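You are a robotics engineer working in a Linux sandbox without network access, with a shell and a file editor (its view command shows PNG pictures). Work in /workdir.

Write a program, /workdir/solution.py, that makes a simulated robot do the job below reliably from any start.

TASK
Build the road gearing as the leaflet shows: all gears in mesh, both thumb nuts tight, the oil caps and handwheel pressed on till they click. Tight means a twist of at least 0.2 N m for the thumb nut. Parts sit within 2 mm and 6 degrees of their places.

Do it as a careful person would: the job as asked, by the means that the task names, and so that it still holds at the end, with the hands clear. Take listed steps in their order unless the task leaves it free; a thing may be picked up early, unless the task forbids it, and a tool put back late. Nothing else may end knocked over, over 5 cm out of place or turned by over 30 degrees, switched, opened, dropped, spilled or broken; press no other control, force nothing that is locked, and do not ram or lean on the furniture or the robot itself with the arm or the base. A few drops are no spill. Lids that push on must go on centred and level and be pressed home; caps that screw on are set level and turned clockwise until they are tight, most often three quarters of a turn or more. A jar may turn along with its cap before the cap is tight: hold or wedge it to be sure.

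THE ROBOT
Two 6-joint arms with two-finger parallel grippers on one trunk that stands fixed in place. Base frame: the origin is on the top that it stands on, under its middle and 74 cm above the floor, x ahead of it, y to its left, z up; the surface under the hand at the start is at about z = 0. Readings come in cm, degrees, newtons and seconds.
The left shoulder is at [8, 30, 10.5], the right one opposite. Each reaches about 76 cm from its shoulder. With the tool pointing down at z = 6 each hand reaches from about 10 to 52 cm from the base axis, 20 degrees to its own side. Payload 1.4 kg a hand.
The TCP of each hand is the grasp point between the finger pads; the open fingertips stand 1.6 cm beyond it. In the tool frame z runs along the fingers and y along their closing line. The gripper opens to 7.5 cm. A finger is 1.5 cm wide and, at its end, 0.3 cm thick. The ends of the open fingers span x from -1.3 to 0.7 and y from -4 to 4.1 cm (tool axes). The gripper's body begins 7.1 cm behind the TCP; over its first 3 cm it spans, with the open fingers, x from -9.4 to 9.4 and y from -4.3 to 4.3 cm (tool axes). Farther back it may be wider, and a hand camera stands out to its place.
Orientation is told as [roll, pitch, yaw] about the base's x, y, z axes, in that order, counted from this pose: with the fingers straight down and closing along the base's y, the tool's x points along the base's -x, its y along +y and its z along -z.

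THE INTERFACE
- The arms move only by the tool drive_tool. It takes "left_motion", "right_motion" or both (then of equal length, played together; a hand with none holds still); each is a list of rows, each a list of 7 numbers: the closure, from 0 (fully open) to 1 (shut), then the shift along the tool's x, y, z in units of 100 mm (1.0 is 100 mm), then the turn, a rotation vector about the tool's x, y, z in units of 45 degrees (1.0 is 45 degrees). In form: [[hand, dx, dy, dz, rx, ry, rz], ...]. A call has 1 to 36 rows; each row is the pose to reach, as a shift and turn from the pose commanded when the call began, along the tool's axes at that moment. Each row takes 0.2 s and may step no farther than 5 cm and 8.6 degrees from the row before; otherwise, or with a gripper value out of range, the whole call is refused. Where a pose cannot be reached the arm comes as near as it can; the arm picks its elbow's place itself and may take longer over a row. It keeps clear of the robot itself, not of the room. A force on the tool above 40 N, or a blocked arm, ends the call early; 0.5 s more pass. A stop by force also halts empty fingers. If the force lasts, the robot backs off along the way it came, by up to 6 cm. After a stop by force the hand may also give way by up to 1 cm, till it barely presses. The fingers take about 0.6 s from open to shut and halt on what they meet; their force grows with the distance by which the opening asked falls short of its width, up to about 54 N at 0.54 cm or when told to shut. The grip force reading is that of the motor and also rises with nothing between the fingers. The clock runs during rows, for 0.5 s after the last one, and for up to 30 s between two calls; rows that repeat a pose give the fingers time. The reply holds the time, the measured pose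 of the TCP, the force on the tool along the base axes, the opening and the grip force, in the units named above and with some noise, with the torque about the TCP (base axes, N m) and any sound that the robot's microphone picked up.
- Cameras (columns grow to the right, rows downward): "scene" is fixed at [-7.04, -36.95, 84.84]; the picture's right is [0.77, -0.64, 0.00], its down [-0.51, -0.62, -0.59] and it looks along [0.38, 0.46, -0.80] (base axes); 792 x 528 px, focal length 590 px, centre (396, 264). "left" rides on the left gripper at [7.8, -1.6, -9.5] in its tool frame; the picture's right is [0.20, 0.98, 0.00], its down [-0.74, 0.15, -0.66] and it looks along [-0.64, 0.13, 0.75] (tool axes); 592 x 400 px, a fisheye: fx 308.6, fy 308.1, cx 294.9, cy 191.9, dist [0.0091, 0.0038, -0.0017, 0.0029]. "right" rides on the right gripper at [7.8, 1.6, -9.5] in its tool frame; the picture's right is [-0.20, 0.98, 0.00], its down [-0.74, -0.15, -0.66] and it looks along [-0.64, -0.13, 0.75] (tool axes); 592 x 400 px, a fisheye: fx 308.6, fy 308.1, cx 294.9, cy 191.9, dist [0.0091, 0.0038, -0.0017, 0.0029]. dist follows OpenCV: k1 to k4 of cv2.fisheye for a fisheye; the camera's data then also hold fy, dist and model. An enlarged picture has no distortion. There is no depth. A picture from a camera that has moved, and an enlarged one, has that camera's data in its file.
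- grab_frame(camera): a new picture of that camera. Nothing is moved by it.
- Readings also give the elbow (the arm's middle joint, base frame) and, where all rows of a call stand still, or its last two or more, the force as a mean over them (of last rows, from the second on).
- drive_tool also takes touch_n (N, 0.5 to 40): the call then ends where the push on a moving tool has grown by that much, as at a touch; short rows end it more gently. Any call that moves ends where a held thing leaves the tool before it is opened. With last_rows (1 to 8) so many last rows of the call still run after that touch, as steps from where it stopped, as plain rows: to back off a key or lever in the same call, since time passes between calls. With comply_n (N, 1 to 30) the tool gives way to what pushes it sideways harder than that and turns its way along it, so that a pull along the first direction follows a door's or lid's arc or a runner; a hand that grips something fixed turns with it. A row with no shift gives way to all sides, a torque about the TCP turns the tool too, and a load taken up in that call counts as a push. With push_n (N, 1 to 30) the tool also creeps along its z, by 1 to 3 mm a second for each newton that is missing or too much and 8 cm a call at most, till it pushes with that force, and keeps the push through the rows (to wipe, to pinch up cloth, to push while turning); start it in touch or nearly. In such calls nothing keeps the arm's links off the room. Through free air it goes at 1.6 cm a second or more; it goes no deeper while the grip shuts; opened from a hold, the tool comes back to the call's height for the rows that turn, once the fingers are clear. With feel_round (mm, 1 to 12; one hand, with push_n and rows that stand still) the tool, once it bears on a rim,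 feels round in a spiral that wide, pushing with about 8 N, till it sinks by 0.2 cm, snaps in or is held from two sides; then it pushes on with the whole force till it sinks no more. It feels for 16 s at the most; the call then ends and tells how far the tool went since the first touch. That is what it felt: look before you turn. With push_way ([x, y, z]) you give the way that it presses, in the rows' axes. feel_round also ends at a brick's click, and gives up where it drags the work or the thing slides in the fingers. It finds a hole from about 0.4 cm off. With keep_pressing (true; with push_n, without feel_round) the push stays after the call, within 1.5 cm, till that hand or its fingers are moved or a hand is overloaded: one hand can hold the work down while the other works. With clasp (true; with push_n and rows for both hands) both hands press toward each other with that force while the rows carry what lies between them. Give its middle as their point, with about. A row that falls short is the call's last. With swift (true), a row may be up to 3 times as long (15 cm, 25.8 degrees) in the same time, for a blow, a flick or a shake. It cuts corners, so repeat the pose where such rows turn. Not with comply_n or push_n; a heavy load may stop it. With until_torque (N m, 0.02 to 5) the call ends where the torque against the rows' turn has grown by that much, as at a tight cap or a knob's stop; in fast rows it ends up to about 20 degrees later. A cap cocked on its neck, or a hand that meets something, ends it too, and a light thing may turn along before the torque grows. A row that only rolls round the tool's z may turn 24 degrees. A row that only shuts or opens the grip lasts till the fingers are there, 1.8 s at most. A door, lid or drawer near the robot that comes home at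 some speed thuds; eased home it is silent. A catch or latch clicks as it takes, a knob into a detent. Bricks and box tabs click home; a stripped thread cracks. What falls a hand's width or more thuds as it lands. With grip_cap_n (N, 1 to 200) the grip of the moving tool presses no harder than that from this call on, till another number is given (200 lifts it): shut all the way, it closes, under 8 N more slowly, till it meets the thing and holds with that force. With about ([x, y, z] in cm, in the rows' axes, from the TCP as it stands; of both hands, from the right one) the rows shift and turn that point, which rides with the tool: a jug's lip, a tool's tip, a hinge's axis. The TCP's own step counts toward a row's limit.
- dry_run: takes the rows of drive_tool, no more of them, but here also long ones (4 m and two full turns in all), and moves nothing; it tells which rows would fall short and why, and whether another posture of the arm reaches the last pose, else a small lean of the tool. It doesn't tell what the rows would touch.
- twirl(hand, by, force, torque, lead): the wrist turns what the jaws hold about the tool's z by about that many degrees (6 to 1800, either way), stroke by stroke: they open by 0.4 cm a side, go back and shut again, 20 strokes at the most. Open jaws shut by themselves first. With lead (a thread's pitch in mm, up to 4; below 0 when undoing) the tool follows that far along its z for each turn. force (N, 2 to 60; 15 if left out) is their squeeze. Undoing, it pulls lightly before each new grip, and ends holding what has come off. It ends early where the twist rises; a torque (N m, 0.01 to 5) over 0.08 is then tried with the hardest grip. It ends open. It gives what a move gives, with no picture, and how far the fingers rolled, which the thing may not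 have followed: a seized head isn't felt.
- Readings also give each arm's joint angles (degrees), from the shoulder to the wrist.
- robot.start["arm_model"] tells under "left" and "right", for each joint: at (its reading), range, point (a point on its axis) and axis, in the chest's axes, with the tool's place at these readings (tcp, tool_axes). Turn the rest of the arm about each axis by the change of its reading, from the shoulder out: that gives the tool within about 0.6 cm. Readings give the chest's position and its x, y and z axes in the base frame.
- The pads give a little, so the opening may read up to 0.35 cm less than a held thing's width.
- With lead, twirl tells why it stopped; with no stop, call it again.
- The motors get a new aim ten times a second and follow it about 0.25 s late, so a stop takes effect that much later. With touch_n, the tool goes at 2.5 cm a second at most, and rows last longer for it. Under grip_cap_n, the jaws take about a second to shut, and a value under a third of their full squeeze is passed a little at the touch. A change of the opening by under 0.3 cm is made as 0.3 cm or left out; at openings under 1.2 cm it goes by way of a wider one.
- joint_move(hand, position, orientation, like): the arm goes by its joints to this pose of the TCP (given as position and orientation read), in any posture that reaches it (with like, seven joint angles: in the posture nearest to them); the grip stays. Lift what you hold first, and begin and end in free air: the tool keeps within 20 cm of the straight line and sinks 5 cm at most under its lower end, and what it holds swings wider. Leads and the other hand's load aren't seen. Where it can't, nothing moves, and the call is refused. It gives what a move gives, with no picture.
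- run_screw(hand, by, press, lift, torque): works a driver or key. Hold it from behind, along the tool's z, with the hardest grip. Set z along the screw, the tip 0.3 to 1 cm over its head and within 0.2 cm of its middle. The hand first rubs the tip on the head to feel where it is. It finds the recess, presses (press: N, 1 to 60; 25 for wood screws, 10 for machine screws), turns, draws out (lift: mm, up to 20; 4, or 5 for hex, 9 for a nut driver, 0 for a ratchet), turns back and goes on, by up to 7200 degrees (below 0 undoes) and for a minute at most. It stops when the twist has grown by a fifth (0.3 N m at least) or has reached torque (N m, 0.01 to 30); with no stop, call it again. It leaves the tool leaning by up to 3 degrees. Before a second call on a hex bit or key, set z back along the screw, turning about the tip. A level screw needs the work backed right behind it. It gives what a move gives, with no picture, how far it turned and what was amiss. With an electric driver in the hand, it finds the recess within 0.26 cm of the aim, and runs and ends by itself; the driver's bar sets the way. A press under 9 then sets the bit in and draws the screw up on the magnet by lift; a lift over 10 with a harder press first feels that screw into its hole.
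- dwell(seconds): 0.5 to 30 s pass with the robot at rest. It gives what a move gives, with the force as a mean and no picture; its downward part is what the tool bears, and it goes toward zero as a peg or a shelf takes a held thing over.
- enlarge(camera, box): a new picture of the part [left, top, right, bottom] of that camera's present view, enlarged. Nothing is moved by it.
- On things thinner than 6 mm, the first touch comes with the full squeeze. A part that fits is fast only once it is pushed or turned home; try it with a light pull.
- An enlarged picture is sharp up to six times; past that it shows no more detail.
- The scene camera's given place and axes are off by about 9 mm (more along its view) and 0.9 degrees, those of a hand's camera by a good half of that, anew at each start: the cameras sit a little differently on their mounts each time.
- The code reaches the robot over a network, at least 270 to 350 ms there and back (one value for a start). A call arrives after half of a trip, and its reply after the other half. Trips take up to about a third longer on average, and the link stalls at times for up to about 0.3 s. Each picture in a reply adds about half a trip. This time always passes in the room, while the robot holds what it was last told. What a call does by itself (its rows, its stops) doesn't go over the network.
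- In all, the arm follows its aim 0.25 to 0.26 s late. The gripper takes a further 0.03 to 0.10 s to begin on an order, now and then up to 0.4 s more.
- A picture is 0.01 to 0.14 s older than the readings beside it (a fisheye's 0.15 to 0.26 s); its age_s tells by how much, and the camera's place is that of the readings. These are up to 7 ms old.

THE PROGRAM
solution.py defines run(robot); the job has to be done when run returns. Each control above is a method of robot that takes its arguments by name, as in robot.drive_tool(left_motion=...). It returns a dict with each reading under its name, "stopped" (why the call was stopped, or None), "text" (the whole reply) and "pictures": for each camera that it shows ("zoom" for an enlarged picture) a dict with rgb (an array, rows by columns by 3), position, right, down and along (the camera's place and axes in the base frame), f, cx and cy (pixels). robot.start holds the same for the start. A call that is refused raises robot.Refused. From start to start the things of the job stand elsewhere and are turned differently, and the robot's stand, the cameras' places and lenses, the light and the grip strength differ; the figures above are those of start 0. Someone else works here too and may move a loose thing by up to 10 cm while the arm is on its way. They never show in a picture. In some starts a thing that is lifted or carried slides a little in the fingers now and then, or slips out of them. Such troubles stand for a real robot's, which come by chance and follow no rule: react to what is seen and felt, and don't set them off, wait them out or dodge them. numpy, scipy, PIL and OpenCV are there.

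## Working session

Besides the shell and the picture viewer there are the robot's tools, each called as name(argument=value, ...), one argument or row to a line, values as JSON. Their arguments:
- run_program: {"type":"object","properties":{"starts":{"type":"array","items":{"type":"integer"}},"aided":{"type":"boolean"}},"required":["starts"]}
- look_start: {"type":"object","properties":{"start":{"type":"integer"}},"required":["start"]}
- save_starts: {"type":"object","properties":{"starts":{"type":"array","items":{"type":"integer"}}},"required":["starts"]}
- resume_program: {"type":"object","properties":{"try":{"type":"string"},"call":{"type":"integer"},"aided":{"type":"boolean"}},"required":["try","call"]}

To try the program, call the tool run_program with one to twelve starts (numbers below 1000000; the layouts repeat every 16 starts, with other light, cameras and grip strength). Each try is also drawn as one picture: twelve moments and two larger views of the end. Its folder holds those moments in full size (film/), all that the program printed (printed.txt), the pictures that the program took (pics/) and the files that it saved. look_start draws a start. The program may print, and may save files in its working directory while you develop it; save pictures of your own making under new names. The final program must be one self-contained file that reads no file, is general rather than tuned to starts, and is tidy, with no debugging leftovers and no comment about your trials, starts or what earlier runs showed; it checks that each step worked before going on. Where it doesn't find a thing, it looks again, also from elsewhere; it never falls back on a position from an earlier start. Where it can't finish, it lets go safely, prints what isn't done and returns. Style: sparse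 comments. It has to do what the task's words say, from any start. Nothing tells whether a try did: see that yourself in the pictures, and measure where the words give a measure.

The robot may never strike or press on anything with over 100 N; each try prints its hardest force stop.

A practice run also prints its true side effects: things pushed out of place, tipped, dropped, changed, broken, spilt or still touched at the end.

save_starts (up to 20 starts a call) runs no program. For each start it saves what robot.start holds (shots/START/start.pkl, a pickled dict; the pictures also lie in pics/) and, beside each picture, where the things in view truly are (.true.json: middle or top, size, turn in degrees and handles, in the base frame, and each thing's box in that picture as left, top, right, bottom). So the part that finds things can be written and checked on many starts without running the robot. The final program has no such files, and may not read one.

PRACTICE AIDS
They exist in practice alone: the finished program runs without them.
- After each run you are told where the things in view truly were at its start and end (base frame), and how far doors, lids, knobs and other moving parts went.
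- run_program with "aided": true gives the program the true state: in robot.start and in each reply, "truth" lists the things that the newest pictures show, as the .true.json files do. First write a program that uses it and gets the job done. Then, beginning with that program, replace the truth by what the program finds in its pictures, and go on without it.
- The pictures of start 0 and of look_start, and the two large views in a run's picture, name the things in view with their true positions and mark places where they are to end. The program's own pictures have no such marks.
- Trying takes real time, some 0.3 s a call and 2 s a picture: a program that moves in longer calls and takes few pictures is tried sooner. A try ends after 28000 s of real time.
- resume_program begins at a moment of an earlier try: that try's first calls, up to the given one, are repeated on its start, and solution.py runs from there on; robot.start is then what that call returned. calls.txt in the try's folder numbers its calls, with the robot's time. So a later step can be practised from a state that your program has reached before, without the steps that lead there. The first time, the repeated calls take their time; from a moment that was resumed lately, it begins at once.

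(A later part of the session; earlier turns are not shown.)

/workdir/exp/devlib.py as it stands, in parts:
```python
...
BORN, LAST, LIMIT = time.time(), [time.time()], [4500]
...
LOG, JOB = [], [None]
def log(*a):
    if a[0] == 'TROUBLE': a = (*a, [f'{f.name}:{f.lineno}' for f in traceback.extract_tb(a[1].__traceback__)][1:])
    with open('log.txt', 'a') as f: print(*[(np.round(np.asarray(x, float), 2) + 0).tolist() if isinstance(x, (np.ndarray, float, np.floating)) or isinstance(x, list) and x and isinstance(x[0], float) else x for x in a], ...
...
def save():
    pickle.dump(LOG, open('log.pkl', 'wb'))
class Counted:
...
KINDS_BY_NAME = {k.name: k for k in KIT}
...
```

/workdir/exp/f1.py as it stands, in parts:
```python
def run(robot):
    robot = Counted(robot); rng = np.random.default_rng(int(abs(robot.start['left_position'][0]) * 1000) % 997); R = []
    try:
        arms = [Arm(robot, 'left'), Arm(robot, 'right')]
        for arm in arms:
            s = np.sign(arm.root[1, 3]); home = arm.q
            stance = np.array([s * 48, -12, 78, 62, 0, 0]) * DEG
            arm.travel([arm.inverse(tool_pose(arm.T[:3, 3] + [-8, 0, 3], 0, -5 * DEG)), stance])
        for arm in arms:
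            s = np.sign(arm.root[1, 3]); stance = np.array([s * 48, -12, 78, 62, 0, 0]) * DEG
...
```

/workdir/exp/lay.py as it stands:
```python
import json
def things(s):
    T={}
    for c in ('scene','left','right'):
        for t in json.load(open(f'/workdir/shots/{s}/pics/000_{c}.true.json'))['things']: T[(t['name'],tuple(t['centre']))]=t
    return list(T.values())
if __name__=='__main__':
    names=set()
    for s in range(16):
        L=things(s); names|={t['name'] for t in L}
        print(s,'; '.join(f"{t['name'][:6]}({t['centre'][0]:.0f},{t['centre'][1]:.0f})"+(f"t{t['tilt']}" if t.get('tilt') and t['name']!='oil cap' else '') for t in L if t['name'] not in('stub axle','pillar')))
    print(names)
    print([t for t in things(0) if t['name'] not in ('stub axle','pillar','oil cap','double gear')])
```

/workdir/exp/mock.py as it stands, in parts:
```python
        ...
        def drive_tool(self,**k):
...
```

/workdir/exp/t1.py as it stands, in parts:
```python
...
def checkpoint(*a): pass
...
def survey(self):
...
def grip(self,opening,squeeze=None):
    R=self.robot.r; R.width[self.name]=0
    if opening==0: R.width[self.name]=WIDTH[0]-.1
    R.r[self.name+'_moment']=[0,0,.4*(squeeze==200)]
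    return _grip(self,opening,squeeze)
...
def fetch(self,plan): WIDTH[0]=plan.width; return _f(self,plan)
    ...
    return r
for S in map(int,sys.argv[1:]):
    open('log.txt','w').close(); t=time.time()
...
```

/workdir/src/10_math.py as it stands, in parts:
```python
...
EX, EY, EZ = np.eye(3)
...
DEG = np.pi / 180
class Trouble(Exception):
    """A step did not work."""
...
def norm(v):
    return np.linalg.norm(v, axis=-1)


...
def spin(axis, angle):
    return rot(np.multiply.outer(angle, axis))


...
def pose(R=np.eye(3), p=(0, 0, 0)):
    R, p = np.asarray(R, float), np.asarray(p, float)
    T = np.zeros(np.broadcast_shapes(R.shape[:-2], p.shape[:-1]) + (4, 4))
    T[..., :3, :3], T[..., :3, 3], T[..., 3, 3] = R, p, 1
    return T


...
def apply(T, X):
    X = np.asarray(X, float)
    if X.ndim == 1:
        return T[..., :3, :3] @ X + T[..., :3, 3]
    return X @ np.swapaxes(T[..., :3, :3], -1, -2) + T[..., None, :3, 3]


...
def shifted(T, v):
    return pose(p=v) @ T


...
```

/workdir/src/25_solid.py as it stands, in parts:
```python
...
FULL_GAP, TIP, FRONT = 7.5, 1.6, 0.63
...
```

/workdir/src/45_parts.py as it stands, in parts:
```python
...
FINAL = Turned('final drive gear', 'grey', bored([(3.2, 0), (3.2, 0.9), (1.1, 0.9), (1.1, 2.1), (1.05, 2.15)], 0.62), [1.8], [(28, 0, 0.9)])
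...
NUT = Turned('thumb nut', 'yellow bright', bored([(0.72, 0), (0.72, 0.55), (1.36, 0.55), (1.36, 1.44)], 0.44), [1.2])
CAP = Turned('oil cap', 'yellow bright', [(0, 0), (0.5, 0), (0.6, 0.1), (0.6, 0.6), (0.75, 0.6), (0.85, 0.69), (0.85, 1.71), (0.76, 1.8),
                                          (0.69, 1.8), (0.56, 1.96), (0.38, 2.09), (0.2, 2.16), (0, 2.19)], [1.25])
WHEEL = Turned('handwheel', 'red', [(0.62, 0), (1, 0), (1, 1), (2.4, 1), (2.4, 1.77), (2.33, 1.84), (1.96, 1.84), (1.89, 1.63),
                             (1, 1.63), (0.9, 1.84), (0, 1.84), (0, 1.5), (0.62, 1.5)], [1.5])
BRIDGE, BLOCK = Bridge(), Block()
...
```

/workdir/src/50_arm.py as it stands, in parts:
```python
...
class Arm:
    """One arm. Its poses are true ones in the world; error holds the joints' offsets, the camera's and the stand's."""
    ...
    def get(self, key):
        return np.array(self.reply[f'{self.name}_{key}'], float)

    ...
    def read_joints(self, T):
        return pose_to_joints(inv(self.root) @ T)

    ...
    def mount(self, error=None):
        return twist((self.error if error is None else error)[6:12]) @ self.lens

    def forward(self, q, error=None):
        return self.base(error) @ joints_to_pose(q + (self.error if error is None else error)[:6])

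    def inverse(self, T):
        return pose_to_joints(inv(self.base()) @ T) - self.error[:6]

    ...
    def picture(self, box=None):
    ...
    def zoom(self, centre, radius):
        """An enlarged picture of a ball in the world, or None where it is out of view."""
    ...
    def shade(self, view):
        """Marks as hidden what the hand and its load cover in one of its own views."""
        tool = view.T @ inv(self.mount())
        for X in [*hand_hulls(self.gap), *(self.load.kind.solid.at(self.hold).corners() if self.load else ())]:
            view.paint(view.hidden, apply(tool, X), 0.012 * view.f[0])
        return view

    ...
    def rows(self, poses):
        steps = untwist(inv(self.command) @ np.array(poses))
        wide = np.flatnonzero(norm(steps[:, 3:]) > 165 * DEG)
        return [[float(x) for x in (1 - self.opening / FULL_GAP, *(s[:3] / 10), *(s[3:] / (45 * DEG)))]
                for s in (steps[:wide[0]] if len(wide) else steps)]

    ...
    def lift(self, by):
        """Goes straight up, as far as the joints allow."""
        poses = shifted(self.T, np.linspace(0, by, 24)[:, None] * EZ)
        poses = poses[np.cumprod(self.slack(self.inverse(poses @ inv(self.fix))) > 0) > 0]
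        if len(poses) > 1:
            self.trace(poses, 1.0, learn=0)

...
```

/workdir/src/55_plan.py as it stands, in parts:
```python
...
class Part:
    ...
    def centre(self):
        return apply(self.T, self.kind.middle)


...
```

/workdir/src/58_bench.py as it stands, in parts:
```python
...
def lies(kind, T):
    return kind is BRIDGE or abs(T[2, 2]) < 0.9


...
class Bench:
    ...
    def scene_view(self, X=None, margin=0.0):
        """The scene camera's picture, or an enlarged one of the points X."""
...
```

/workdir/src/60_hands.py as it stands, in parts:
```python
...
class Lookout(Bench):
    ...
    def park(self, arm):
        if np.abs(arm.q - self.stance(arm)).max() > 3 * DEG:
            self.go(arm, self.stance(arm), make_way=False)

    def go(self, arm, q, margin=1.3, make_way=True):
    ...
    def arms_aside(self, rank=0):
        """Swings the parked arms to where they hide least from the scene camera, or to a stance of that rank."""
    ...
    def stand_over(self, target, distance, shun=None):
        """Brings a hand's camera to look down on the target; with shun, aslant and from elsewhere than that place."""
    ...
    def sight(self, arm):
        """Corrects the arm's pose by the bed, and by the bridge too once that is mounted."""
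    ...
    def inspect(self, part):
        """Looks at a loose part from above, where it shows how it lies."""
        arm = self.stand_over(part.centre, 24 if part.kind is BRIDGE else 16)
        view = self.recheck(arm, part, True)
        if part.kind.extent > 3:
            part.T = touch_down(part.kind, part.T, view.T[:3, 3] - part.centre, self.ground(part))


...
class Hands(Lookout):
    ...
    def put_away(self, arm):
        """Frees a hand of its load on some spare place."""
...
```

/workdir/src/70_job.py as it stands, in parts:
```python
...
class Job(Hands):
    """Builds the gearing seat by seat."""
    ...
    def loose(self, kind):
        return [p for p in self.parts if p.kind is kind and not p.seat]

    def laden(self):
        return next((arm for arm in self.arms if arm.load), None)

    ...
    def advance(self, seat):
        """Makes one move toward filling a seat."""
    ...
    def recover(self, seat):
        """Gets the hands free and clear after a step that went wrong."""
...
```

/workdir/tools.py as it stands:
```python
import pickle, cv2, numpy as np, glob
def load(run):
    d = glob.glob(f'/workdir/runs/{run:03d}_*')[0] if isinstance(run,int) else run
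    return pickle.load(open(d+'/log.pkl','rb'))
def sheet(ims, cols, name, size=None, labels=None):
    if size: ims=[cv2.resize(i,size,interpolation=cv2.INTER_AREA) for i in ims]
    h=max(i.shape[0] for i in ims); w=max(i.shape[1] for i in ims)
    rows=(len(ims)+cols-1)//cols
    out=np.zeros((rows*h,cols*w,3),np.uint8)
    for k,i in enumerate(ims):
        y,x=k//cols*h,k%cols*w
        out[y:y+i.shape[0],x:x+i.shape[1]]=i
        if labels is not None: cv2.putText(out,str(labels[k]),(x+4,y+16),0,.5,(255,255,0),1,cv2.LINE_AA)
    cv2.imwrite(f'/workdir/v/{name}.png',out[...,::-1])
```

```bash
cd /workdir && cat src/57_chart.py; sed -n 1,96p src/25_solid.py; grep -n "^def \|^class \|^[A-Z_, ]* = " src/10_math.py | cut -c1-110
```

```text
# ---------------------------------------------------------------- charts of the table

def ramp(x, level, width):
    return np.clip((x - level) / width + 0.5, 0, 1)


def swell(mask, cells):
    size = 2 * int(round(abs(cells))) + 1
    shape = cv2.getStructuringElement(cv2.MORPH_ELLIPSE, (size, size))
    return (cv2.dilate if cells > 0 else cv2.erode)(np.uint8(mask), shape) > 0


class Chart:
    """A picture laid out on the level plane through middle."""

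    def __init__(self, view, middle, half, step):
        marks = np.arange(-int(half / step), int(half / step) + 1) * step
        self.view, self.middle, self.step, self.n = view, np.array(middle, float), step, len(marks)
        self.P = self.middle + np.stack([*np.meshgrid(marks, marks), np.zeros((self.n, self.n))], -1)
        uv, blur = view.project(self.P), 0.35 * step * view.scale(self.middle)
        self.seen = view.shows(uv) & (apply(inv(view.T), self.P)[..., 2] > 1)
        self.rgb = view.sample(uv, cv2.GaussianBlur(view.img, (0, 0), max(blur, 0.4)))
        self.shows = {}

    def sort_colours(self, plain):
        """Tells the materials by their colour against the table's, which most of the plain cells show."""
        c = np.log(self.rgb + 10) @ np.float32([[1 / 3, 1, 0], [1 / 3, -1, 1], [1 / 3, 0, -1]])
        plain = plain & self.seen if (plain & self.seen).sum() > 50 else np.ones_like(plain)
        base = usual = np.median(c[plain], 0)
        for width in (0.25, 0.15):
            weight = np.float32(plain & (norm((c - base) * [0.5, 1.5, 1.5]) < width))[..., None]
            small = cv2.resize(np.dstack([c * weight, weight]), None, fx=0.25, fy=0.25, interpolation=cv2.INTER_AREA)
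            sums = cv2.resize(cv2.GaussianBlur(small, (0, 0), 1.5 / self.step), (self.n, self.n))
            base = (sums[..., :3] + 0.01 * usual) / (sums[..., 3:] + 0.01)
        light, a, b = np.moveaxis(c - base, -1, 0)
        red, green = ramp(a - 0.6 * b, 0.28, 0.1), ramp(-a, 0.25, 0.06) * ramp(-b, -0.25, 0.1)
        self.shows = dict(red=red, green=green, yellow=ramp(b, 0.15, 0.08) * (1 - red), bright=ramp(light, 0.7, 0.15) * (1 - green),
                          gold=ramp(b + 0.25 * light, 0.3, 0.08) * ramp(light, -0.2, 0.2),
                          grey=ramp(-0.8 * a - 0.6 * b, 0.11, 0.05) * (1 - green),
                          wood=ramp(light, 0.15, 0.08) * ramp(-np.hypot(a, b), -0.13, 0.05),
                          bare=ramp(-np.hypot(a, b), -0.1, 0.05) * ramp(-np.abs(light + 0.05), -0.25, 0.15))

    def stamp(self, solid, grow=0.0):
        """The cells that a solid hides."""
        mask, eye = np.zeros((self.n, self.n), np.uint8), self.view.T[:3, 3]
        for X in solid.corners():
            X = eye + (X - eye) * (self.middle[2] - eye[2]) / np.minimum(X[:, 2:] - eye[2], -2.0)
            cells = np.clip(4 * (X - self.P[0, 0])[:, :2] / self.step, -3e4, 3e4)
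            cv2.fillConvexPoly(mask, cv2.convexHull(cells.round().astype(np.int32)), 1, shift=2)
        return swell(mask, grow / self.step)

    def scan(self, layers, turns):
        """Slides layers of (solid, evidence) over the chart in each of the turns. Gives the best area of evidence and its pose."""
        best = -np.inf, None
        for T in shifted(turns, self.middle * [1, 1, 0]):
            total = sum(cv2.filter2D(np.float32(evidence * self.seen), -1, np.float32(self.stamp(solid.at(T))), borderType=cv2.BORDER_CONSTANT)
                        for solid, evidence in layers) * self.step ** 2
            if total.max() > best[0]:
                best = total.max(), shifted(T, self.P.reshape(-1, 3)[total.argmax()] - self.middle)
        return best


def yaws(step, last=180, first=0):
    return pose(spin(EZ, np.arange(first, last, step) * DEG))


# ---------------------------------------------------------------- solids

def slab(middle, half, corner=0.0):
    """An upright box with rounded corners, as a row of a Solid."""
    return pose(p=middle), np.array([*half, corner], float)


def drum(radius, low, high, x=0.0, y=0.0):
    return slab([x, y, (low + high) / 2], [radius, radius, (high - low) / 2], radius)


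class Solid:
    """A union of slabs."""

    def __init__(self, slabs):
        self.slabs = list(slabs)
        self.T = np.array([s[0] for s in self.slabs]).reshape(-1, 4, 4)
        self.size = np.array([s[1] for s in self.slabs]).reshape(-1, 4)

    def __add__(self, other):
        return Solid(self.slabs + other.slabs)

    def at(self, T):
        return Solid(zip(T @ self.T, self.size))

    def widened(self, by):
        return Solid(zip(self.T, np.maximum(self.size + by * np.array([1, 1, 0, 1]), 0)))

    def corners(self):
        for T, (x, y, z, r) in zip(self.T, self.size):
            n = ring(around(12) + 0.26)
            rim = np.sign(n) * [x - r, y - r, 0] + 1.03 * r * n
            yield apply(T, np.concatenate([rim - z * EZ, rim + z * EZ]))

    def distance(self, X, far=6.0):
        """Signed distance of the points X, up to far."""
        P = np.asarray(X, np.float32).reshape(-1, 3).T.copy()
        out = np.full(P.shape[1], far, np.float32)
        reach = (np.abs(self.T[:, :3, :3]) @ self.size[:, :3, None])[..., 0] + far
        low, high = self.T[:, :3, 3] - reach, self.T[:, :3, 3] + reach
        for k in np.flatnonzero((low < P.max(1)).all(1) & (high > P.min(1)).all(1)):
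            near = np.flatnonzero((P[2] < high[k, 2]) & (P[1] > low[k, 1]) & (P[1] < high[k, 1])
                                  & (P[0] > low[k, 0]) & (P[0] < high[k, 0]))
            T, (x, y, z, r) = self.T[k].astype(np.float32), self.size[k].astype(np.float32)
            a, b, c = np.abs(T[:3, :3].T @ (P[:, near] - T[:3, 3:]))
            out[near] = np.minimum(out[near], corner_distance(corner_distance(a - x + r, b - y + r) - r, c - z))
        return out.reshape(np.shape(X)[:-1])


def corner_distance(a, b):
    return np.sqrt(np.maximum(a, 0) ** 2 + np.maximum(b, 0) ** 2) + np.minimum(np.maximum(a, b), 0)


# ---------------------------------------------------------------- the hand, in the tool frame

FULL_GAP, TIP, FRONT = 7.5, 1.6, 0.63


def finger_back(z):
    return np.interp(z, [-5.4, -4.8, -3.7, -2, 0, TIP], [-9.6, -7.5, -5.6, -3.7, -1.9, -0.55])


def finger_thickness(z):
    return np.interp(z, [-4.8, -3.5, -1.18, 1.5], [2.25, 1.75, 0.772, 0.29])


def in_fingers(X, gap, margin):
    x, y, z = X[..., 0], np.abs(X[..., 1]) - gap / 2, X[..., 2]
    return ((z < TIP + margin) & (x < FRONT + margin) & (x > finger_back(z) - margin)
            & ((y > -margin) | (z < -6.3)) & (y < finger_thickness(z) + margin))


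def hand_hulls(gap):
    """Convex pieces that cover what the hand's camera sees of the hand."""
    for side in (-1, 1):
        for levels in ((TIP, -1.2), (-1.2, -3.7), (-3.7, -5.4, -6.6)):
            yield np.array([[x, side * (gap / 2 + t), z] for z in levels
                            for x in (FRONT, finger_back(z)) for t in (0, finger_thickness(z))])
    yield grid([-9.6, 1.0], np.linspace(-6.5, 6.5, 5), [-6.3, -9.0])


def hand_balls(gap):
    """Rows of x, y, z and radius that fill the fingers, the gripper's body and the camera."""
    balls = []
    for z in (1.45, 1.0, 0.5, 0.0, -0.6, -1.3, -2.1, -3.0, -4.0, -5.0, -6.0):
        r = finger_thickness(z) / 2
        a, b = finger_back(z + 0.7 * r) + r, FRONT - r
        xs = np.linspace(a, b, int((b - a) / max(0.45, 1.4 * r)) + 2)
        balls.append(grid(xs, [-gap / 2 - r, gap / 2 + r], [z], [r]))
    balls.append(grid(np.linspace(-8.4, -0.6, 5), np.linspace(-3.2, 3.2, 4), [-7.9], [1.4]))
    balls.append(grid([-4.4], [0], [-11.5, -14, -17], [3.6]))
    balls.append(grid([1, 3, 5], [0], [-11.5], [1.6]))
    balls.append(grid([8.3], [-1.3, 1.3], [-10.2], [2.0]))
    return np.concatenate(balls)


19:EX, EY, EZ = np.eye(3)
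20:DOWN = np.diag([-1.0, 1.0, -1.0])
21:DEG = np.pi / 180
24:class Trouble(Exception):
30:def norm(v):
34:def unit(v):
39:def rot(v):
46:def spin(axis, angle):
50:def rotvec(R):
54:def pose(R=np.eye(3), p=(0, 0, 0)):
56:    T = np.zeros(np.broadcast_shapes(R.shape[:-2], p.shape[:-1]) + (4, 4))
61:def inv(T):
62:    R = np.swapaxes(T[..., :3, :3], -1, -2)
66:def apply(T, X):
67:    X = np.asarray(X, float)
73:def twist(d):
78:def untwist(T):
82:def shifted(T, v):
86:def turned(T, about, axis, angle):
90:def aligning(a, b):
98:def angle_between(a, b):
102:def wrap(a, period=2 * np.pi):
106:def heading(v):
110:def ring(a):
114:def around(n):
118:def grid(*axes):
122:def tool_pose(p, yaw, pitch=0.0):
```

```bash
cd /workdir && cat src/55_plan.py; sed -n 303,318p src/60_hands.py
```

```text
# ---------------------------------------------------------------- planning

PAD = np.array([0.02, 0.0, 1.0])
SPINS = pose(spin(EZ, around(24)))
FINGER_GUARD = np.array([[-0.6, 0, 0, 0.8], [-3.4, 0.6, -2.8, 0.9], [0.1, 0.5, -2.6, 0.9], [-5.2, 0.9, -5.3, 1.5], [0, 1.4, -5.6, 1.2],
                         [-8.7, 1.9, -6.3, 0.6]])
BODY_GUARD = np.array([[-7.7, 3.1, -7.8, 1], [-0.9, 2.7, -7.8, 1.4], [-7.4, 0.7, -8.3, 2.5], [-4.4, 0.5, -8.4, 3.3], [-5, 0, -16.6, 3]])
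LENS_GUARD = np.array([[9.3, 1.4, -11.4, 0.5], [8.5, 2.3, -11.2, 0.9]])
FOOT_GUARD = np.array([0.85, 7.75, 4.8])


@dataclass(eq=False)
class Part:
    kind: object
    T: np.ndarray
    seat: object = None
    sure: bool = False
    moves: int = 0

    @property
    def centre(self):
        return apply(self.T, self.kind.middle)


@dataclass(eq=False)
class Seat:
    """A part's place: its foot begins to engage at the height entry and comes to rest at z."""
    kind: object
    y: float
    z: float
    entry: float
    part: Part = None
    done: bool = False
    presses: int = 0

    @property
    def T(self):
        return pose(p=[0, self.y, self.z])


@dataclass
class Grasps:
    """Tool poses in a part's frame, with the width held, a cost and the pitch in degrees for each."""
    G: np.ndarray
    width: np.ndarray
    cost: np.ndarray
    pitch: np.ndarray


@functools.cache
def grasps_of(kind):
    rows = []
    if kind is BRIDGE:
        for y, yaw, pitch, back in itertools.product((0.5, 3.0, -2.0), (90, -90), range(-30, 31, 6), (-0.5, -0.1, 0.3, 0.5)):
            R = tool_pose([0, 0, 0], yaw * DEG, pitch * DEG)[:3, :3]
            rows.append((pose(R, [0, y, 0.45] - R @ (PAD + back * EZ)), 2.4, abs(y - 0.5) / 2 + 2 * back + 1, pitch))
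    else:
        for (k, z), pitch, back in itertools.product(enumerate(kind.grips), np.arange(-90, 91, 6), (0, 0.22, 0.42)):
            R = tool_pose([0, 0, 0], 0, pitch * DEG)[:3, :3]
            rows.append((pose(R, z * EZ - R @ (PAD + back * EZ)), kind.width(z), 0.7 * k + 2 * back, pitch))
    fits = [(kind.solid.distance(apply(G, balls(w + 0.7)[:, :3])) - balls(w + 0.7)[:, 3]).min() > 0.12 for G, w, *_ in rows]
    return Grasps(*(np.array(column) for column in zip(*itertools.compress(rows, fits))))


@functools.cache
def sized_balls(gap):
    return hand_balls(gap)


def balls(gap):
    return sized_balls(round(float(gap), 1))


def to_segment(P, a, b):
    a, b = np.asarray(a, float)[..., None, :], np.asarray(b, float)[..., None, :]
    t = np.clip(((P - a) * (b - a)).sum(-1) / ((b - a) ** 2).sum(-1), 0, 1)
    return norm(P - a - t[..., None] * (b - a))


def to_box(P, half):
    return norm(np.maximum(np.abs(P) - half, 0))


def self_room(arm, q, gap):
    """How far the joint readings q keep the hand beyond the margin that the robot keeps to its own body."""
    half = np.concatenate([FINGER_GUARD + [0, gap / 2, 0, 0], BODY_GUARD])
    hand = np.concatenate([half, half * [1, -1, 1, 1], LENS_GUARD * [1, np.sign(arm.lens[1, 3]), 1, 1]])
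    root, r, rooms = arm.root[:3, 3], np.append(hand[:, 3], np.full(8, 4.7)), []
    for Q, allowance in ((q, 0.0), (q + arm.error[:6], 0.5)):
        limbs, P = limb_points(Q), apply(joints_to_pose(Q), hand[:, :3])
        own = np.min([to_box(P + root[2] * EZ, FOOT_GUARD) - 3.2, to_box(P @ spin(EZ, Q[:, 0]) - EX, [0.6, 3.8, 0.6]) - 2.3,
                      to_segment(P, (SHOULDER + 0.4) * ring(Q[:, 0]), limbs[:, 2]) - 4.4], 0)
        P = np.concatenate([P, limbs[:, 2:]], 1) + root
        other = P - root * [1, -1, 0]
        rest = np.min([to_box(other, FOOT_GUARD) - 3.2, corner_distance(norm(other[..., :2]) - 4.1, np.abs(other[..., 2] - root[2]) - 0.6) - 2.3,
                       corner_distance(norm(P[..., :2]) - 5.1, P[..., 2] - 5.6),
                       to_segment(P, [0.3, 0, 8.7], [-17, 0, 70]) - 3.4], 0)
        rooms += [d.min(1) + allowance for d in (own - hand[:, 3], rest - r, norm(P[:, -8:, :2]) - 8.6)]
    return np.min(rooms, 0) - arm.caution


def room(arm, q, solid, gap, laden=False):
    """Spare room of the arm (and its load) at joint readings q; more is asked far from the pads."""
    hand = balls(gap)
    if laden and arm.load:
        hand = np.concatenate([hand, np.pad(apply(arm.hold, arm.load.kind.skin), ((0, 0), (0, 1)))])
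    need = hand[:, 3] + 0.08 + 0.07 * norm(hand[:, :3] - PAD) * (hand[:, 3] > 0)
    spare = (solid.distance(apply(arm.forward(q), hand[:, :3]), 8.5) - need).min(1)
    limbs = apply(arm.base(), limb_points(q + arm.error[:6]))
    return np.minimum(spare, solid.distance(limbs, 9.0).min(1) - 5.5)


def stand_solid(arm):
    """The arm's column, its foot plate and the mast."""
    x, y, z = arm.root[:3, 3]
    mast = Solid([drum(5.4, 0, 4), drum(4.6, 4, 10), rod(np.array([1, 0, 5.0]), np.array([-16, 0, 70.0]), 2.8, 0), slab([-12, 0, 68], [4, 6, 4])])
    return (Solid([drum(4.6, -z, 2), slab([0, 0, 0.2 - z], [3.9, 10.2, 0.2])]) + mast.at(pose(p=[-x, -y, -z]))).at(arm.base())


def rod(a, b, radius, beyond):
    return pose(aligning(EZ, unit(b - a)), (a + b) / 2), np.array([radius, radius, norm(b - a) / 2 + beyond, radius])


def arm_solid(arm, q=None):
    q = arm.q if q is None else q
    true = q + arm.error[:6]
    limbs, bend = limb_points(true), true[1] + true[2]
    crook = limbs[2] + 6 * (np.sin(bend) * EZ - np.cos(bend) * ring(true[0]))
    shoulder, elbow, crook, wrist, hand = apply(arm.base(), [SHOULDER * ring(true[0]), limbs[2], crook, limbs[7], limbs[9]])
    return (Solid([rod(shoulder, elbow, 4.6, 3), rod(elbow, crook, 5.8, 3.8), rod(crook, wrist, 5, 3.5), rod(wrist, hand, 5, 3)])
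            + Solid([slab([-4.4, 0, -11.5], [5.6, 5.5, 7]), slab([-2.2, 0, -1.5], [3.2, 4.6, 3.2]),
                     slab([5, 0, -11], [5.5, 3.5, 3])]).at(arm.forward(q)))


def reach_costs(arm, poses, solid, gaps, lifts, give=0.0):
    """For each tool pose, a cost (inf if it can't be) of standing there and at the given lifts above it."""
    cost, solid = np.zeros(len(poses)), solid + arm.beside
    for level, lift in enumerate(lifts):
        alive = np.flatnonzero(cost < np.inf)
        q = arm.inverse(pose(p=np.multiply.outer(np.broadcast_to(lift, len(poses))[alive], EZ)) @ poses[alive])
        slack = arm.slack(q)
        for bad in arm.shunned:
            slack[np.abs(q - bad).max(1) < 9 * DEG] = 0
        stretch = np.clip(1 - q[:, 2] / (70 * DEG), 0, 1)
        cost[alive] += np.where(slack > 3.5 * DEG, np.clip(1 - slack / (14 * DEG), 0, 1) * 0.8 + 0.5 * stretch, np.inf)
        alive, q = alive[slack > 3.5 * DEG], q[slack > 3.5 * DEG]
        for gap in np.unique(gaps[alive]):
            pick = gaps[alive] == gap
            own, spare = self_room(arm, q[pick], gap) + 2 * give, room(arm, q[pick], solid, gap)
            cost[alive[pick]] += np.where((own > 0) & (spare > 0), np.clip(1 - own / 3, 0, 1) * 1.5
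                                          + np.clip(1 - spare / (0.8 if level else 0.4), 0, 1), np.inf)
    return cost


def find_route(arm, goal, solid, margin=1.3):
    """Joint readings to pass on a clear way to goal, or None. Near its ends the way may be as narrow as they are."""
    ends, gap = np.array([arm.q, goal]), max(arm.gap, arm.opening)
    at_ends, own_at_ends, corners = room(arm, ends, solid, gap, True), self_room(arm, ends, gap), [[0, 0, 1.6], [8, 0, -10], [-9, 0, -8]]

    def clear(Q, ease):
        P = apply(arm.forward(Q), corners)
        away = np.stack([norm(P - end).max(1) for end in apply(arm.forward(ends), corners)], 1)
        need = np.minimum((at_ends - 0.15 + 0.2 * ease * away).min(1), margin * ease ** 0.5)
        own = np.minimum((own_at_ends - 0.3 + 0.15 * ease * away).min(1), 2.0 * ease ** 0.5)
        return (self_room(arm, Q, gap) > own) & (room(arm, Q, solid, gap, True) > need)

    T, rng = arm.forward(ends), np.random.default_rng(0)
    lifted = [arm.inverse(S) for d in (3, 7) for S in (shifted(T, d * EZ), T @ pose(p=-d * EZ))]
    stops = [Q - angle * DEG * np.eye(6)[1] for Q in [ends] + lifted for angle in ((10, 22, 36) if Q is ends else (0, 16))]
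    share, spread = rng.uniform(-0.3, 1.3, (500, 1)).clip(0, 1), rng.uniform(0.3, 1.3, (500, 1))
    strewn = ends[0] + share * (goal - ends[0]) + spread * rng.normal([0, -14, -8, 0, 0, 0], [14, 14, 14, 25, 22, 25], (500, 6)) * DEG
    for count, ease in ((0, 1.0), (200, 1.0), (500, 0.25)):
        nodes = np.concatenate(stops + [strewn[:count]])
        nodes = nodes[arm.slack(nodes) > DEG]
        nodes = np.concatenate([ends, nodes[clear(nodes, ease)]])
        lengths, passed = (np.abs(nodes[:, None] - nodes) * [1.5, 2, 1.5, 1, 1, 1]).max(2) + 0.1, set()
        for _ in range(400):
            before, route = dijkstra(lengths, indices=1, return_predecessors=True)[1], [0]
            while before[route[-1]] >= 0:
                route.append(before[route[-1]])
            if len(route) == 1:
                break
            for a, b in zip(route, route[1:]):
                path = joint_path(nodes[[a, b]], 2 * DEG)[1:]
                if (a, b) not in passed and not (clear(path[::4], ease).all() and clear(path, ease).all()):
                    lengths[a, b] = lengths[b, a] = np.inf
                    break
                passed.add((a, b))
            else:
                return list(nodes[route[1:]])
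    return None


    poses = pose(R, point) @ pose(p=-PAD - np.stack([0.3 * s[:, 3] * ~endwise, 0 * yaw, 0.2 + 0.2 * s[:, 4]], 1))
    holds = inv(poses) @ pose(spin(EZ, askew), point) @ pose(p=-point) @ T
    openings = np.round((widths + spare + 1.1 * np.abs(askew)) * 5) / 5
    costs = (pitch / (35 * DEG)) ** 2 + 4 * np.abs(roll) + 2 * np.abs(askew) + endwise + np.abs(s[:, 3]) * 0.5 + 0.7 * s[:, 4]
    for opening in np.unique(openings):
        some, hand = np.flatnonzero(openings == opening), balls(opening)
        costs[some[(kind.solid.at(T).distance(apply(poses[some], hand[:, :3]), 4.0) - hand[:, 3]).min(1) < 0.03]] = np.inf
    return (a[costs < np.inf] for a in (poses, holds, widths, openings, costs))


def cheapest(plans):
    return min(filter(None, plans), key=lambda plan: plan.cost, default=None)


def best_plan(part, takes, puts):
    """The cheapest grasp that one of the takes shares with a put of the same arm, or None."""
```

```bash
cd /workdir && cat dev.py | cut -c1-220; cat exp/rs.py | cut -c1-220; cat exp/mock.py | cut -c1-200 | head -60; ./py - <<'EOF'
import json,glob
f=glob.glob('shots/6/*.true.json')+glob.glob('shots/6/pics/*.true.json')
print(f); d=json.load(open(f[0])); print(str(d)[:900])
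EOF
```

```text
import glob as _g, pickle, time
for _f in sorted(_g.glob('/workdir/src/[0-9]*.py')): exec(compile(open(_f).read(),_f,'exec'))
from tools import *
np.set_printoptions(precision=2, suppress=True, linewidth=170)
def read_pose(r,h):
    a=np.radians(r[h+'_orientation']); return pose(spin(EZ,a[2])@spin(EY,a[1])@spin(EX,a[0])@DOWN,r[h+'_position'])
def overlay(v, items, z=1):
    im=np.ascontiguousarray(np.clip(v.img,0,255).astype(np.uint8))
    if z!=1: im=cv2.resize(im,None,fx=z,fy=z,interpolation=cv2.INTER_CUBIC)
    for k,X in enumerate(items):
        col=[(0,255,255),(255,0,255),(0,255,0),(255,255,0)][k%4]
        for u in v.project(X):
            if abs(u).max()<5000: cv2.circle(im,tuple(int(x) for x in ((u+.5)*z-.5)*8),7,col,-1,cv2.LINE_AA,3)
    return im
def view_of(d):
    v=View.__new__(View); v.img=(d['rgb'] if d['rgb'].ndim==3 else cv2.imdecode(d['rgb'],1)).astype(np.float32); v.h,v.w=v.img.shape[:2]; v.f,v.c,v.k,v.T,v.read,v.q=d['f'],d['c'],d['k'],d['T'],d['read'],d['q']
    v.hidden=np.zeros((v.h,v.w),np.uint8); v.tensors={}; v.d=d; v.arm=None
    return v

KINDS_BY_NAME = {k.name: k for k in (AXLE, PINION, SHORT, TALL, DOUBLE, FINAL, PILLAR, NUT, CAP, WHEEL, BRIDGE)}
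def log(*a): print(*[np.round(x, 2).tolist() if isinstance(x, (np.ndarray, float, np.floating)) else x for x in a])
def note(*a): pass
def show(run, ids, name='a', cols=4, size=440):
    L=load(run); ims=[]
    for i in ids:
        d=L[i]; v=view_of(d); items=[]
        if d.get('fit') is not None: items=[apply(d['fit'],outline_of(KINDS_BY_NAME[d['kind']],v)(d['fit']).X)]
        im=overlay(v,items); ims.append(cv2.resize(im,(size,int(size*v.h/v.w)),interpolation=cv2.INTER_AREA))
    sheet(ims,cols,name,None,[f"{i} {L[i]['tag']} {L[i].get('score') or 0:.2f}" for i in ids])
# offline restore of a checkpoint
from dev import *
import dev
class R0:
    Refused=RuntimeError
def state(run,k):
    g=vars(dev)
    class Up(pickle.Unpickler):
        def persistent_load(self, p):
            if p == 'cells': m = np.arange(-256, 257) * .25; return np.stack([*np.meshgrid(m, m), np.zeros((513, 513))], -1)
            if p[:4] == 'img:': return np.zeros((*map(int, p.split(':')[1:]), 3), np.float32)
            return R0 if p == 'robot' else KINDS_BY_NAME[p[5:]] if p[:5] == 'kind:' else g[p[4:]]
    job=Up(open(f'/workdir/runs/{run}/state_{k}.pkl','rb')).load()
    for a in job.arms: a.__dict__.setdefault('caution', CAUTION)
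    job.__dict__.setdefault('refuted', [])
    return job
def setup(job,d):
    """put the job in the state of log entry d, give the view"""
    v=view_of(d); job.parts=[Part(KINDS_BY_NAME[n],T,seat=s or None) for n,T,s in d['parts']]
    if 'h' in d:
        arm=v.arm=job.arms[d['h']=='right']
        for a in job.arms: a.load=None
        arm.reply=dict(arm.reply); arm.reply[arm.name+'_finger_gap']=d['gap']; arm.hold=d['hold']
        if d['load']: 
            c=[p for p in job.parts if p.kind.name==d['load'] and not p.seat]; arm.load=c[0] if c else None
    return v
# kinematic stand-in for the robot: follows commands exactly, no contacts, blank pictures
import pickle, json, numpy as np, sys, os
from lay import things
def make(G, s):
    pose,inv,twist,DEG=G['pose'],G['inv'],G['twist'],G['DEG']; Rot=G['Rotation']
    class Mock:
        class Refused(Exception): pass
        def __init__(self):
            self.start=pickle.load(open(f'/workdir/shots/{s}/start.pkl','rb')); self.start['truth']=things(s)
            self.r={k:v for k,v in self.start.items() if k not in('pictures','arm_model')}; self.T={}; self.lens={}; self.width={}
            for h in ('left','right'):
                self.T[h]=pose(Rot.from_euler('xyz',self.r[h+'_orientation'],degrees=True).as_matrix()@G['DOWN'],self.r[h+'_position'])
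                self.lens[h]=inv(self.T[h])@G['View'](self.start['pictures'][h]).read
        def reply(self):
            for h,T in self.T.items():
                self.r[h+'_position']=T[:3,3].tolist(); self.r[h+'_orientation']=Rot.from_matrix(T[:3,:3]@G['DOWN']).as_euler('xyz',degrees=True).tolist()
            return dict(self.r,text='',stopped=None)
        def drive_tool(self,**k):
            for h in self.T:
                rows=k.get(h+'_motion')
                if rows:
                    rows=np.array(rows); assert 1<=len(rows)<=36 and np.isfinite(rows).all() and 0<=rows[:,0].min() and rows[:,0].max()<=1
                    P=np.concatenate([np.eye(4)[None],twist(rows[:,1:]*[10,10,10,45*DEG,45*DEG,45*DEG])]); d=G['untwist'](inv(P[:-1])@P[1:])
                    if G['norm'](d[:,:3]).max()>5 or G['norm'](d[:,3:]).max()>8.6*DEG: raise self.Refused(f'step too long {d}')
                    self.T[h]=self.T[h]@P[-1]; self.r[h+'_finger_gap']=max(7.5*(1-rows[-1,0]),self.width.get(h,0)); self.r['t']+=.2*len(rows)+.9
            return self.reply()
        def dry_run(self,**k): return dict(text='every row is in reach')
        def grab_frame(self,camera):
            p=dict(self.start['pictures'][camera]); self.r['t']+=.5
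            if camera!='scene':
                C=self.T[camera]@self.lens[camera]; p.update(position=C[:3,3],right=C[:3,0],down=C[:3,1],along=C[:3,2])
            return dict(self.reply(),pictures={camera:p})
        def enlarge(self,camera,box):
            r=self.grab_frame(camera); r['pictures']={'zoom':r['pictures'][camera]}; return r
    return Mock()
['shots/6/pics/000_scene.true.json', 'shots/6/pics/000_right.true.json', 'shots/6/pics/000_left.true.json']
{'time_s': 0.0, 'things': [{'name': 'stub axle', 'centre': [34.5, -21.8, 3.7], 'size': [1.2, 1.2, 6.5], 'yaw': -90.0, 'tilt': 0, 'foot_top_z': [0.4, 6.9], 'box': [395, 162, 402, 184]}, {'name': 'stub axle', 'centre': [34.5, -26.0, 3.7], 'size': [1.2, 1.2, 6.5], 'yaw': -90.0, 'tilt': 0, 'foot_top_z': [0.4, 6.9], 'box': [407, 148, 414, 171]}, {'name': 'stub axle', 'centre': [34.5, -30.2, 3.7], 'size': [1.2, 1.2, 6.5], 'yaw': -90.0, 'tilt': 0, 'foot_top_z': [0.4, 6.9], 'box': [419, 135, 426, 158]}, {'name': 'pinion shaft', 'centre': [11.6, -14.7, 1.3], 'size': [3.5, 3.5, 8.1], 'yaw': 71.0, 'tilt': 101, 'foot_top_z': [-1.5, 4.2], 'box': [461, 250, 506, 275]}, {'name': 'short spacer', 'centre': [43.5, 4.1, 0.5], 'size': [2.0, 2.0, 1.0], 'yaw': -10.0, 'tilt': 0, 'foot_top_z': [0.0, 1.0], 'box': [269, 249, 281, 261]}, {'name': 'tall spacer', 'centre': [15.7, -10.2, 1.0], 'size': [2.0, 2.0, 2.0]
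```

```bash
cd /workdir && cat > exp/drops.py <<'EOF'
# practice harness: lets go of parts on purpose, to have dropped parts to work on
DROP, RNG = dict(at=None), [None]
def y0_of(job): return min((9.4, 4.4, -.6), key=lambda y: abs(y + job.arms[0].station[1, 3]))
_note = note
def note(tag, v, kind=None, fit=None):
    n = len(LOG); _note(tag, v, kind, fit)
    if len(LOG) > n and JOB[0].robot.last and 'truth' in JOB[0].robot.last:
        LOG[-1].update(truth=JOB[0].robot.last['truth'], y0=y0_of(JOB[0]), case=DROP.get('case'), hidden=cv2.imencode('.png', v.hidden)[1])
def true_pose(job, t):
    k = KINDS_BY_NAME[t['name']]; c = np.add(t['centre'], [-25.5, -y0_of(job) - .05, 0])
    if k is BRIDGE: return pose(spin(EZ, (t['yaw'] + 90) * DEG), c - [0, 0, .74])
    return pose(spin(EZ, t['yaw'] * DEG) @ spin(EY, t['tilt'] * DEG), c) @ pose(p=-k.middle)
def stray(job, kind, without=None):
    for t in job.robot.last.get('truth', []):
        if t['name'] == kind.name and all(norm(apply(true_pose(job, t), kind.middle) - p.centre) > 1.2 for p in job.parts if p.kind is kind and p is not without): return t
_drive = Arm.drive
def drive(self, poses, **o):
    poses = list(poses)
    if self.load and DROP['at'] and len(poses) > 4:
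        skip, share = DROP['at']
        if skip: DROP['at'] = skip - 1, share
        else:
            DROP['at'] = None; k = min(int(share * (len(poses) - 1)), 32); poses = poses[:k + 3]; rows = self.rows(poses)
            for r in rows[k:]: r[0] = 1 - (self.gap + .8) / FULL_GAP
            self.reply = self.robot.drive_tool(**{f'{self.name}_motion': rows}); self.command = poses[len(rows) - 1]
            self.drive([self.command] * 2) if False else None
            DROP['from'] = self.forward(self.read_joints(poses[min(k + 1, len(poses) - 1)])) @ self.hold
            log('DROP', self.load.kind.name, 'row', k, 'share', share, 'at', apply(DROP['from'], self.load.kind.middle))
            raise Trouble(f'the {self.load.kind.name} slipped out of the fingers')
    return _drive(self, poses, **o)
Arm.drive = drive
def arm_drop():
    r = RNG[0]; DROP['at'] = (0, r.uniform(.5, .9)) if r.random() < .3 else (1, r.uniform(.1, 1))
EOF
cat > exp/d1.py <<'EOF'
def drop_case(job, seat):
    parts = job.loose(seat.kind)
    if not parts: return False
    part = parts[RNG[0].integers(len(parts))]; kind = part.kind
    if lies(kind, part.T) and not part.sure: job.inspect(part)
    plan = job.plan([part], seat)
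    if plan is None: log('NOPLAN', kind.name); return False
    part = plan.part; kind = part.kind; arm = plan.arm; arm_drop()
    try:
        if not job.fetch(plan): DROP['at'] = None; return True
        job.go(arm, arm.inverse(shifted(plan.place, (seat.entry - seat.z + 1.5 if plan.seat else 3) * EZ)))
        DROP['at'] = None; job.put_away(arm); return True
    except Trouble as e:
        if 'slipped' not in str(e): raise
    finally: DROP['at'] = None
    near = (arm.T @ arm.hold)[:3, 3] * [1, 1, 0]; arm.load = None; job.parts.remove(part); DROP['case'] = (len(LOG), kind.name, near)
    arm.grip(3); arm.lift(2)
    t = None
    with contextlib.suppress(Trouble):
        arm = job.stand_over(near, 26); v = arm.shade(arm.picture()); note('wide', v); t = stray(job, kind)
    for a in job.arms: job.park(a)
    with job.arms_aside(): v = job.scene_view(); note('scene', v); t = t or stray(job, kind)
    if t is None: log('CASE', kind.name, 'NOT SEEN'); DROP['case'] = None; return False
    part.T = true_pose(job, t); job.parts.append(part); eye = None
    log('CASE', kind.name, 'centre', part.centre, 'tilt', t['tilt'], 'yaw', t['yaw'], 'rolled', norm(part.centre[:2] - near[:2]))
    DROP['case'] = (*DROP['case'], t)
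    for k in range(3):
        with contextlib.suppress(Trouble):
            aim = part.centre + RNG[0].normal(0, .7, 3)
            arm = job.stand_over(aim, 24 if kind is BRIDGE else 18, shun=eye); eye = (arm.T @ arm.mount())[:3, 3]
            job.sight(arm); v = arm.picture() if kind is BRIDGE else arm.zoom(aim, kind.extent + 4)
            if v: note('close', arm.shade(v))
    DROP['case'] = None; part.sure = False; save()
    return True
def run(robot):
    robot = Counted(robot); job = JOB[0] = Job(robot); RNG[0] = np.random.default_rng(int(abs(robot.start['left_position'][0]) * 1000))
    pickle.dump({k: v for k, v in robot.start.items()}, open('start.pkl', 'wb')); LIMIT[0] = 4400; building = True
    try:
        job.survey(); checkpoint(job, 0)
        for k, seat in enumerate(job.seats):
            for _ in range(1 + (seat.kind in (WHEEL, BRIDGE, NUT, FINAL)) + (not building)):
                if time.time() - BORN > 3300: break
                try: drop_case(job, seat)
                except (Trouble, ValueError) as why: log('TROUBLE', why); job.recover(seat)
            if time.time() - BORN > 3300: break
            if building and not (seat.kind is NUT or seat.kind is CAP or seat.kind is WHEEL):
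                try:
                    for _ in range(5):
                        if seat.part is None: job.advance(seat)
                    seat.done = building = seat.part is not None
                except (Trouble, ValueError) as why:
                    log('TROUBLE', why); job.recover(seat); building = seat.part is not None
                    with contextlib.suppress(Trouble):
                        if job.laden(): job.put_away(job.laden())
                if not building: log('GIVEUP', k)
            if job.laden(): a = job.laden(); job.parts.remove(a.load); a.load = None; a.grip(5)
    except Exception: log(traceback.format_exc())
    save(); signal.setitimer(signal.ITIMER_REAL, 0)
EOF
./mk exp/drops.py exp/d1.py && cat > exp/t2.py <<'EOF'
# mock smoke test of the drop harness
import sys; src=open('/workdir/exp/t1.py').read()
src=src.replace("for S in map(int,sys.argv[1:]):","Arm.shade=lambda s,v:v\nBench.scene_view=lambda *a:None\ndef stray(job,kind,without=None):\n    c=apply(DROP['from'],kind.middle); return dict(name=kind.name,centre=[c[0]+25.5+8*(abs(c[0])<6),c[1]+9.45,kind.height/2],yaw=0,tilt=0)\nfor S in map(int,sys.argv[1:]):")
exec(src)
EOF
timeout 400 ./py exp/t2.py 0 | cut -c1-200; grep -c CASE /tmp/mock_0.txt; tail -5 /tmp/mock_0.txt | cut -c1-200
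```

```text
== start 0 34
relays 1
RESCUE 0.0 bearing bridge opening 3.6 width 2.4
23
  look [0.6] [0.0, 0.0, 0.0]
  descent [-0.03, 0.0, -0.03] F [-0.4, 0.1, -0.3]
  gap 1.6 of 1.7 force 0.1 [-0.4, 0.1, -0.3]
DROP oil cap row 7 share 0.73 at [-0.02, -7.12, 13.09]
CASE oil cap centre [7.98, -7.12, 1.1] tilt 0 yaw 0 rolled 7.92
```

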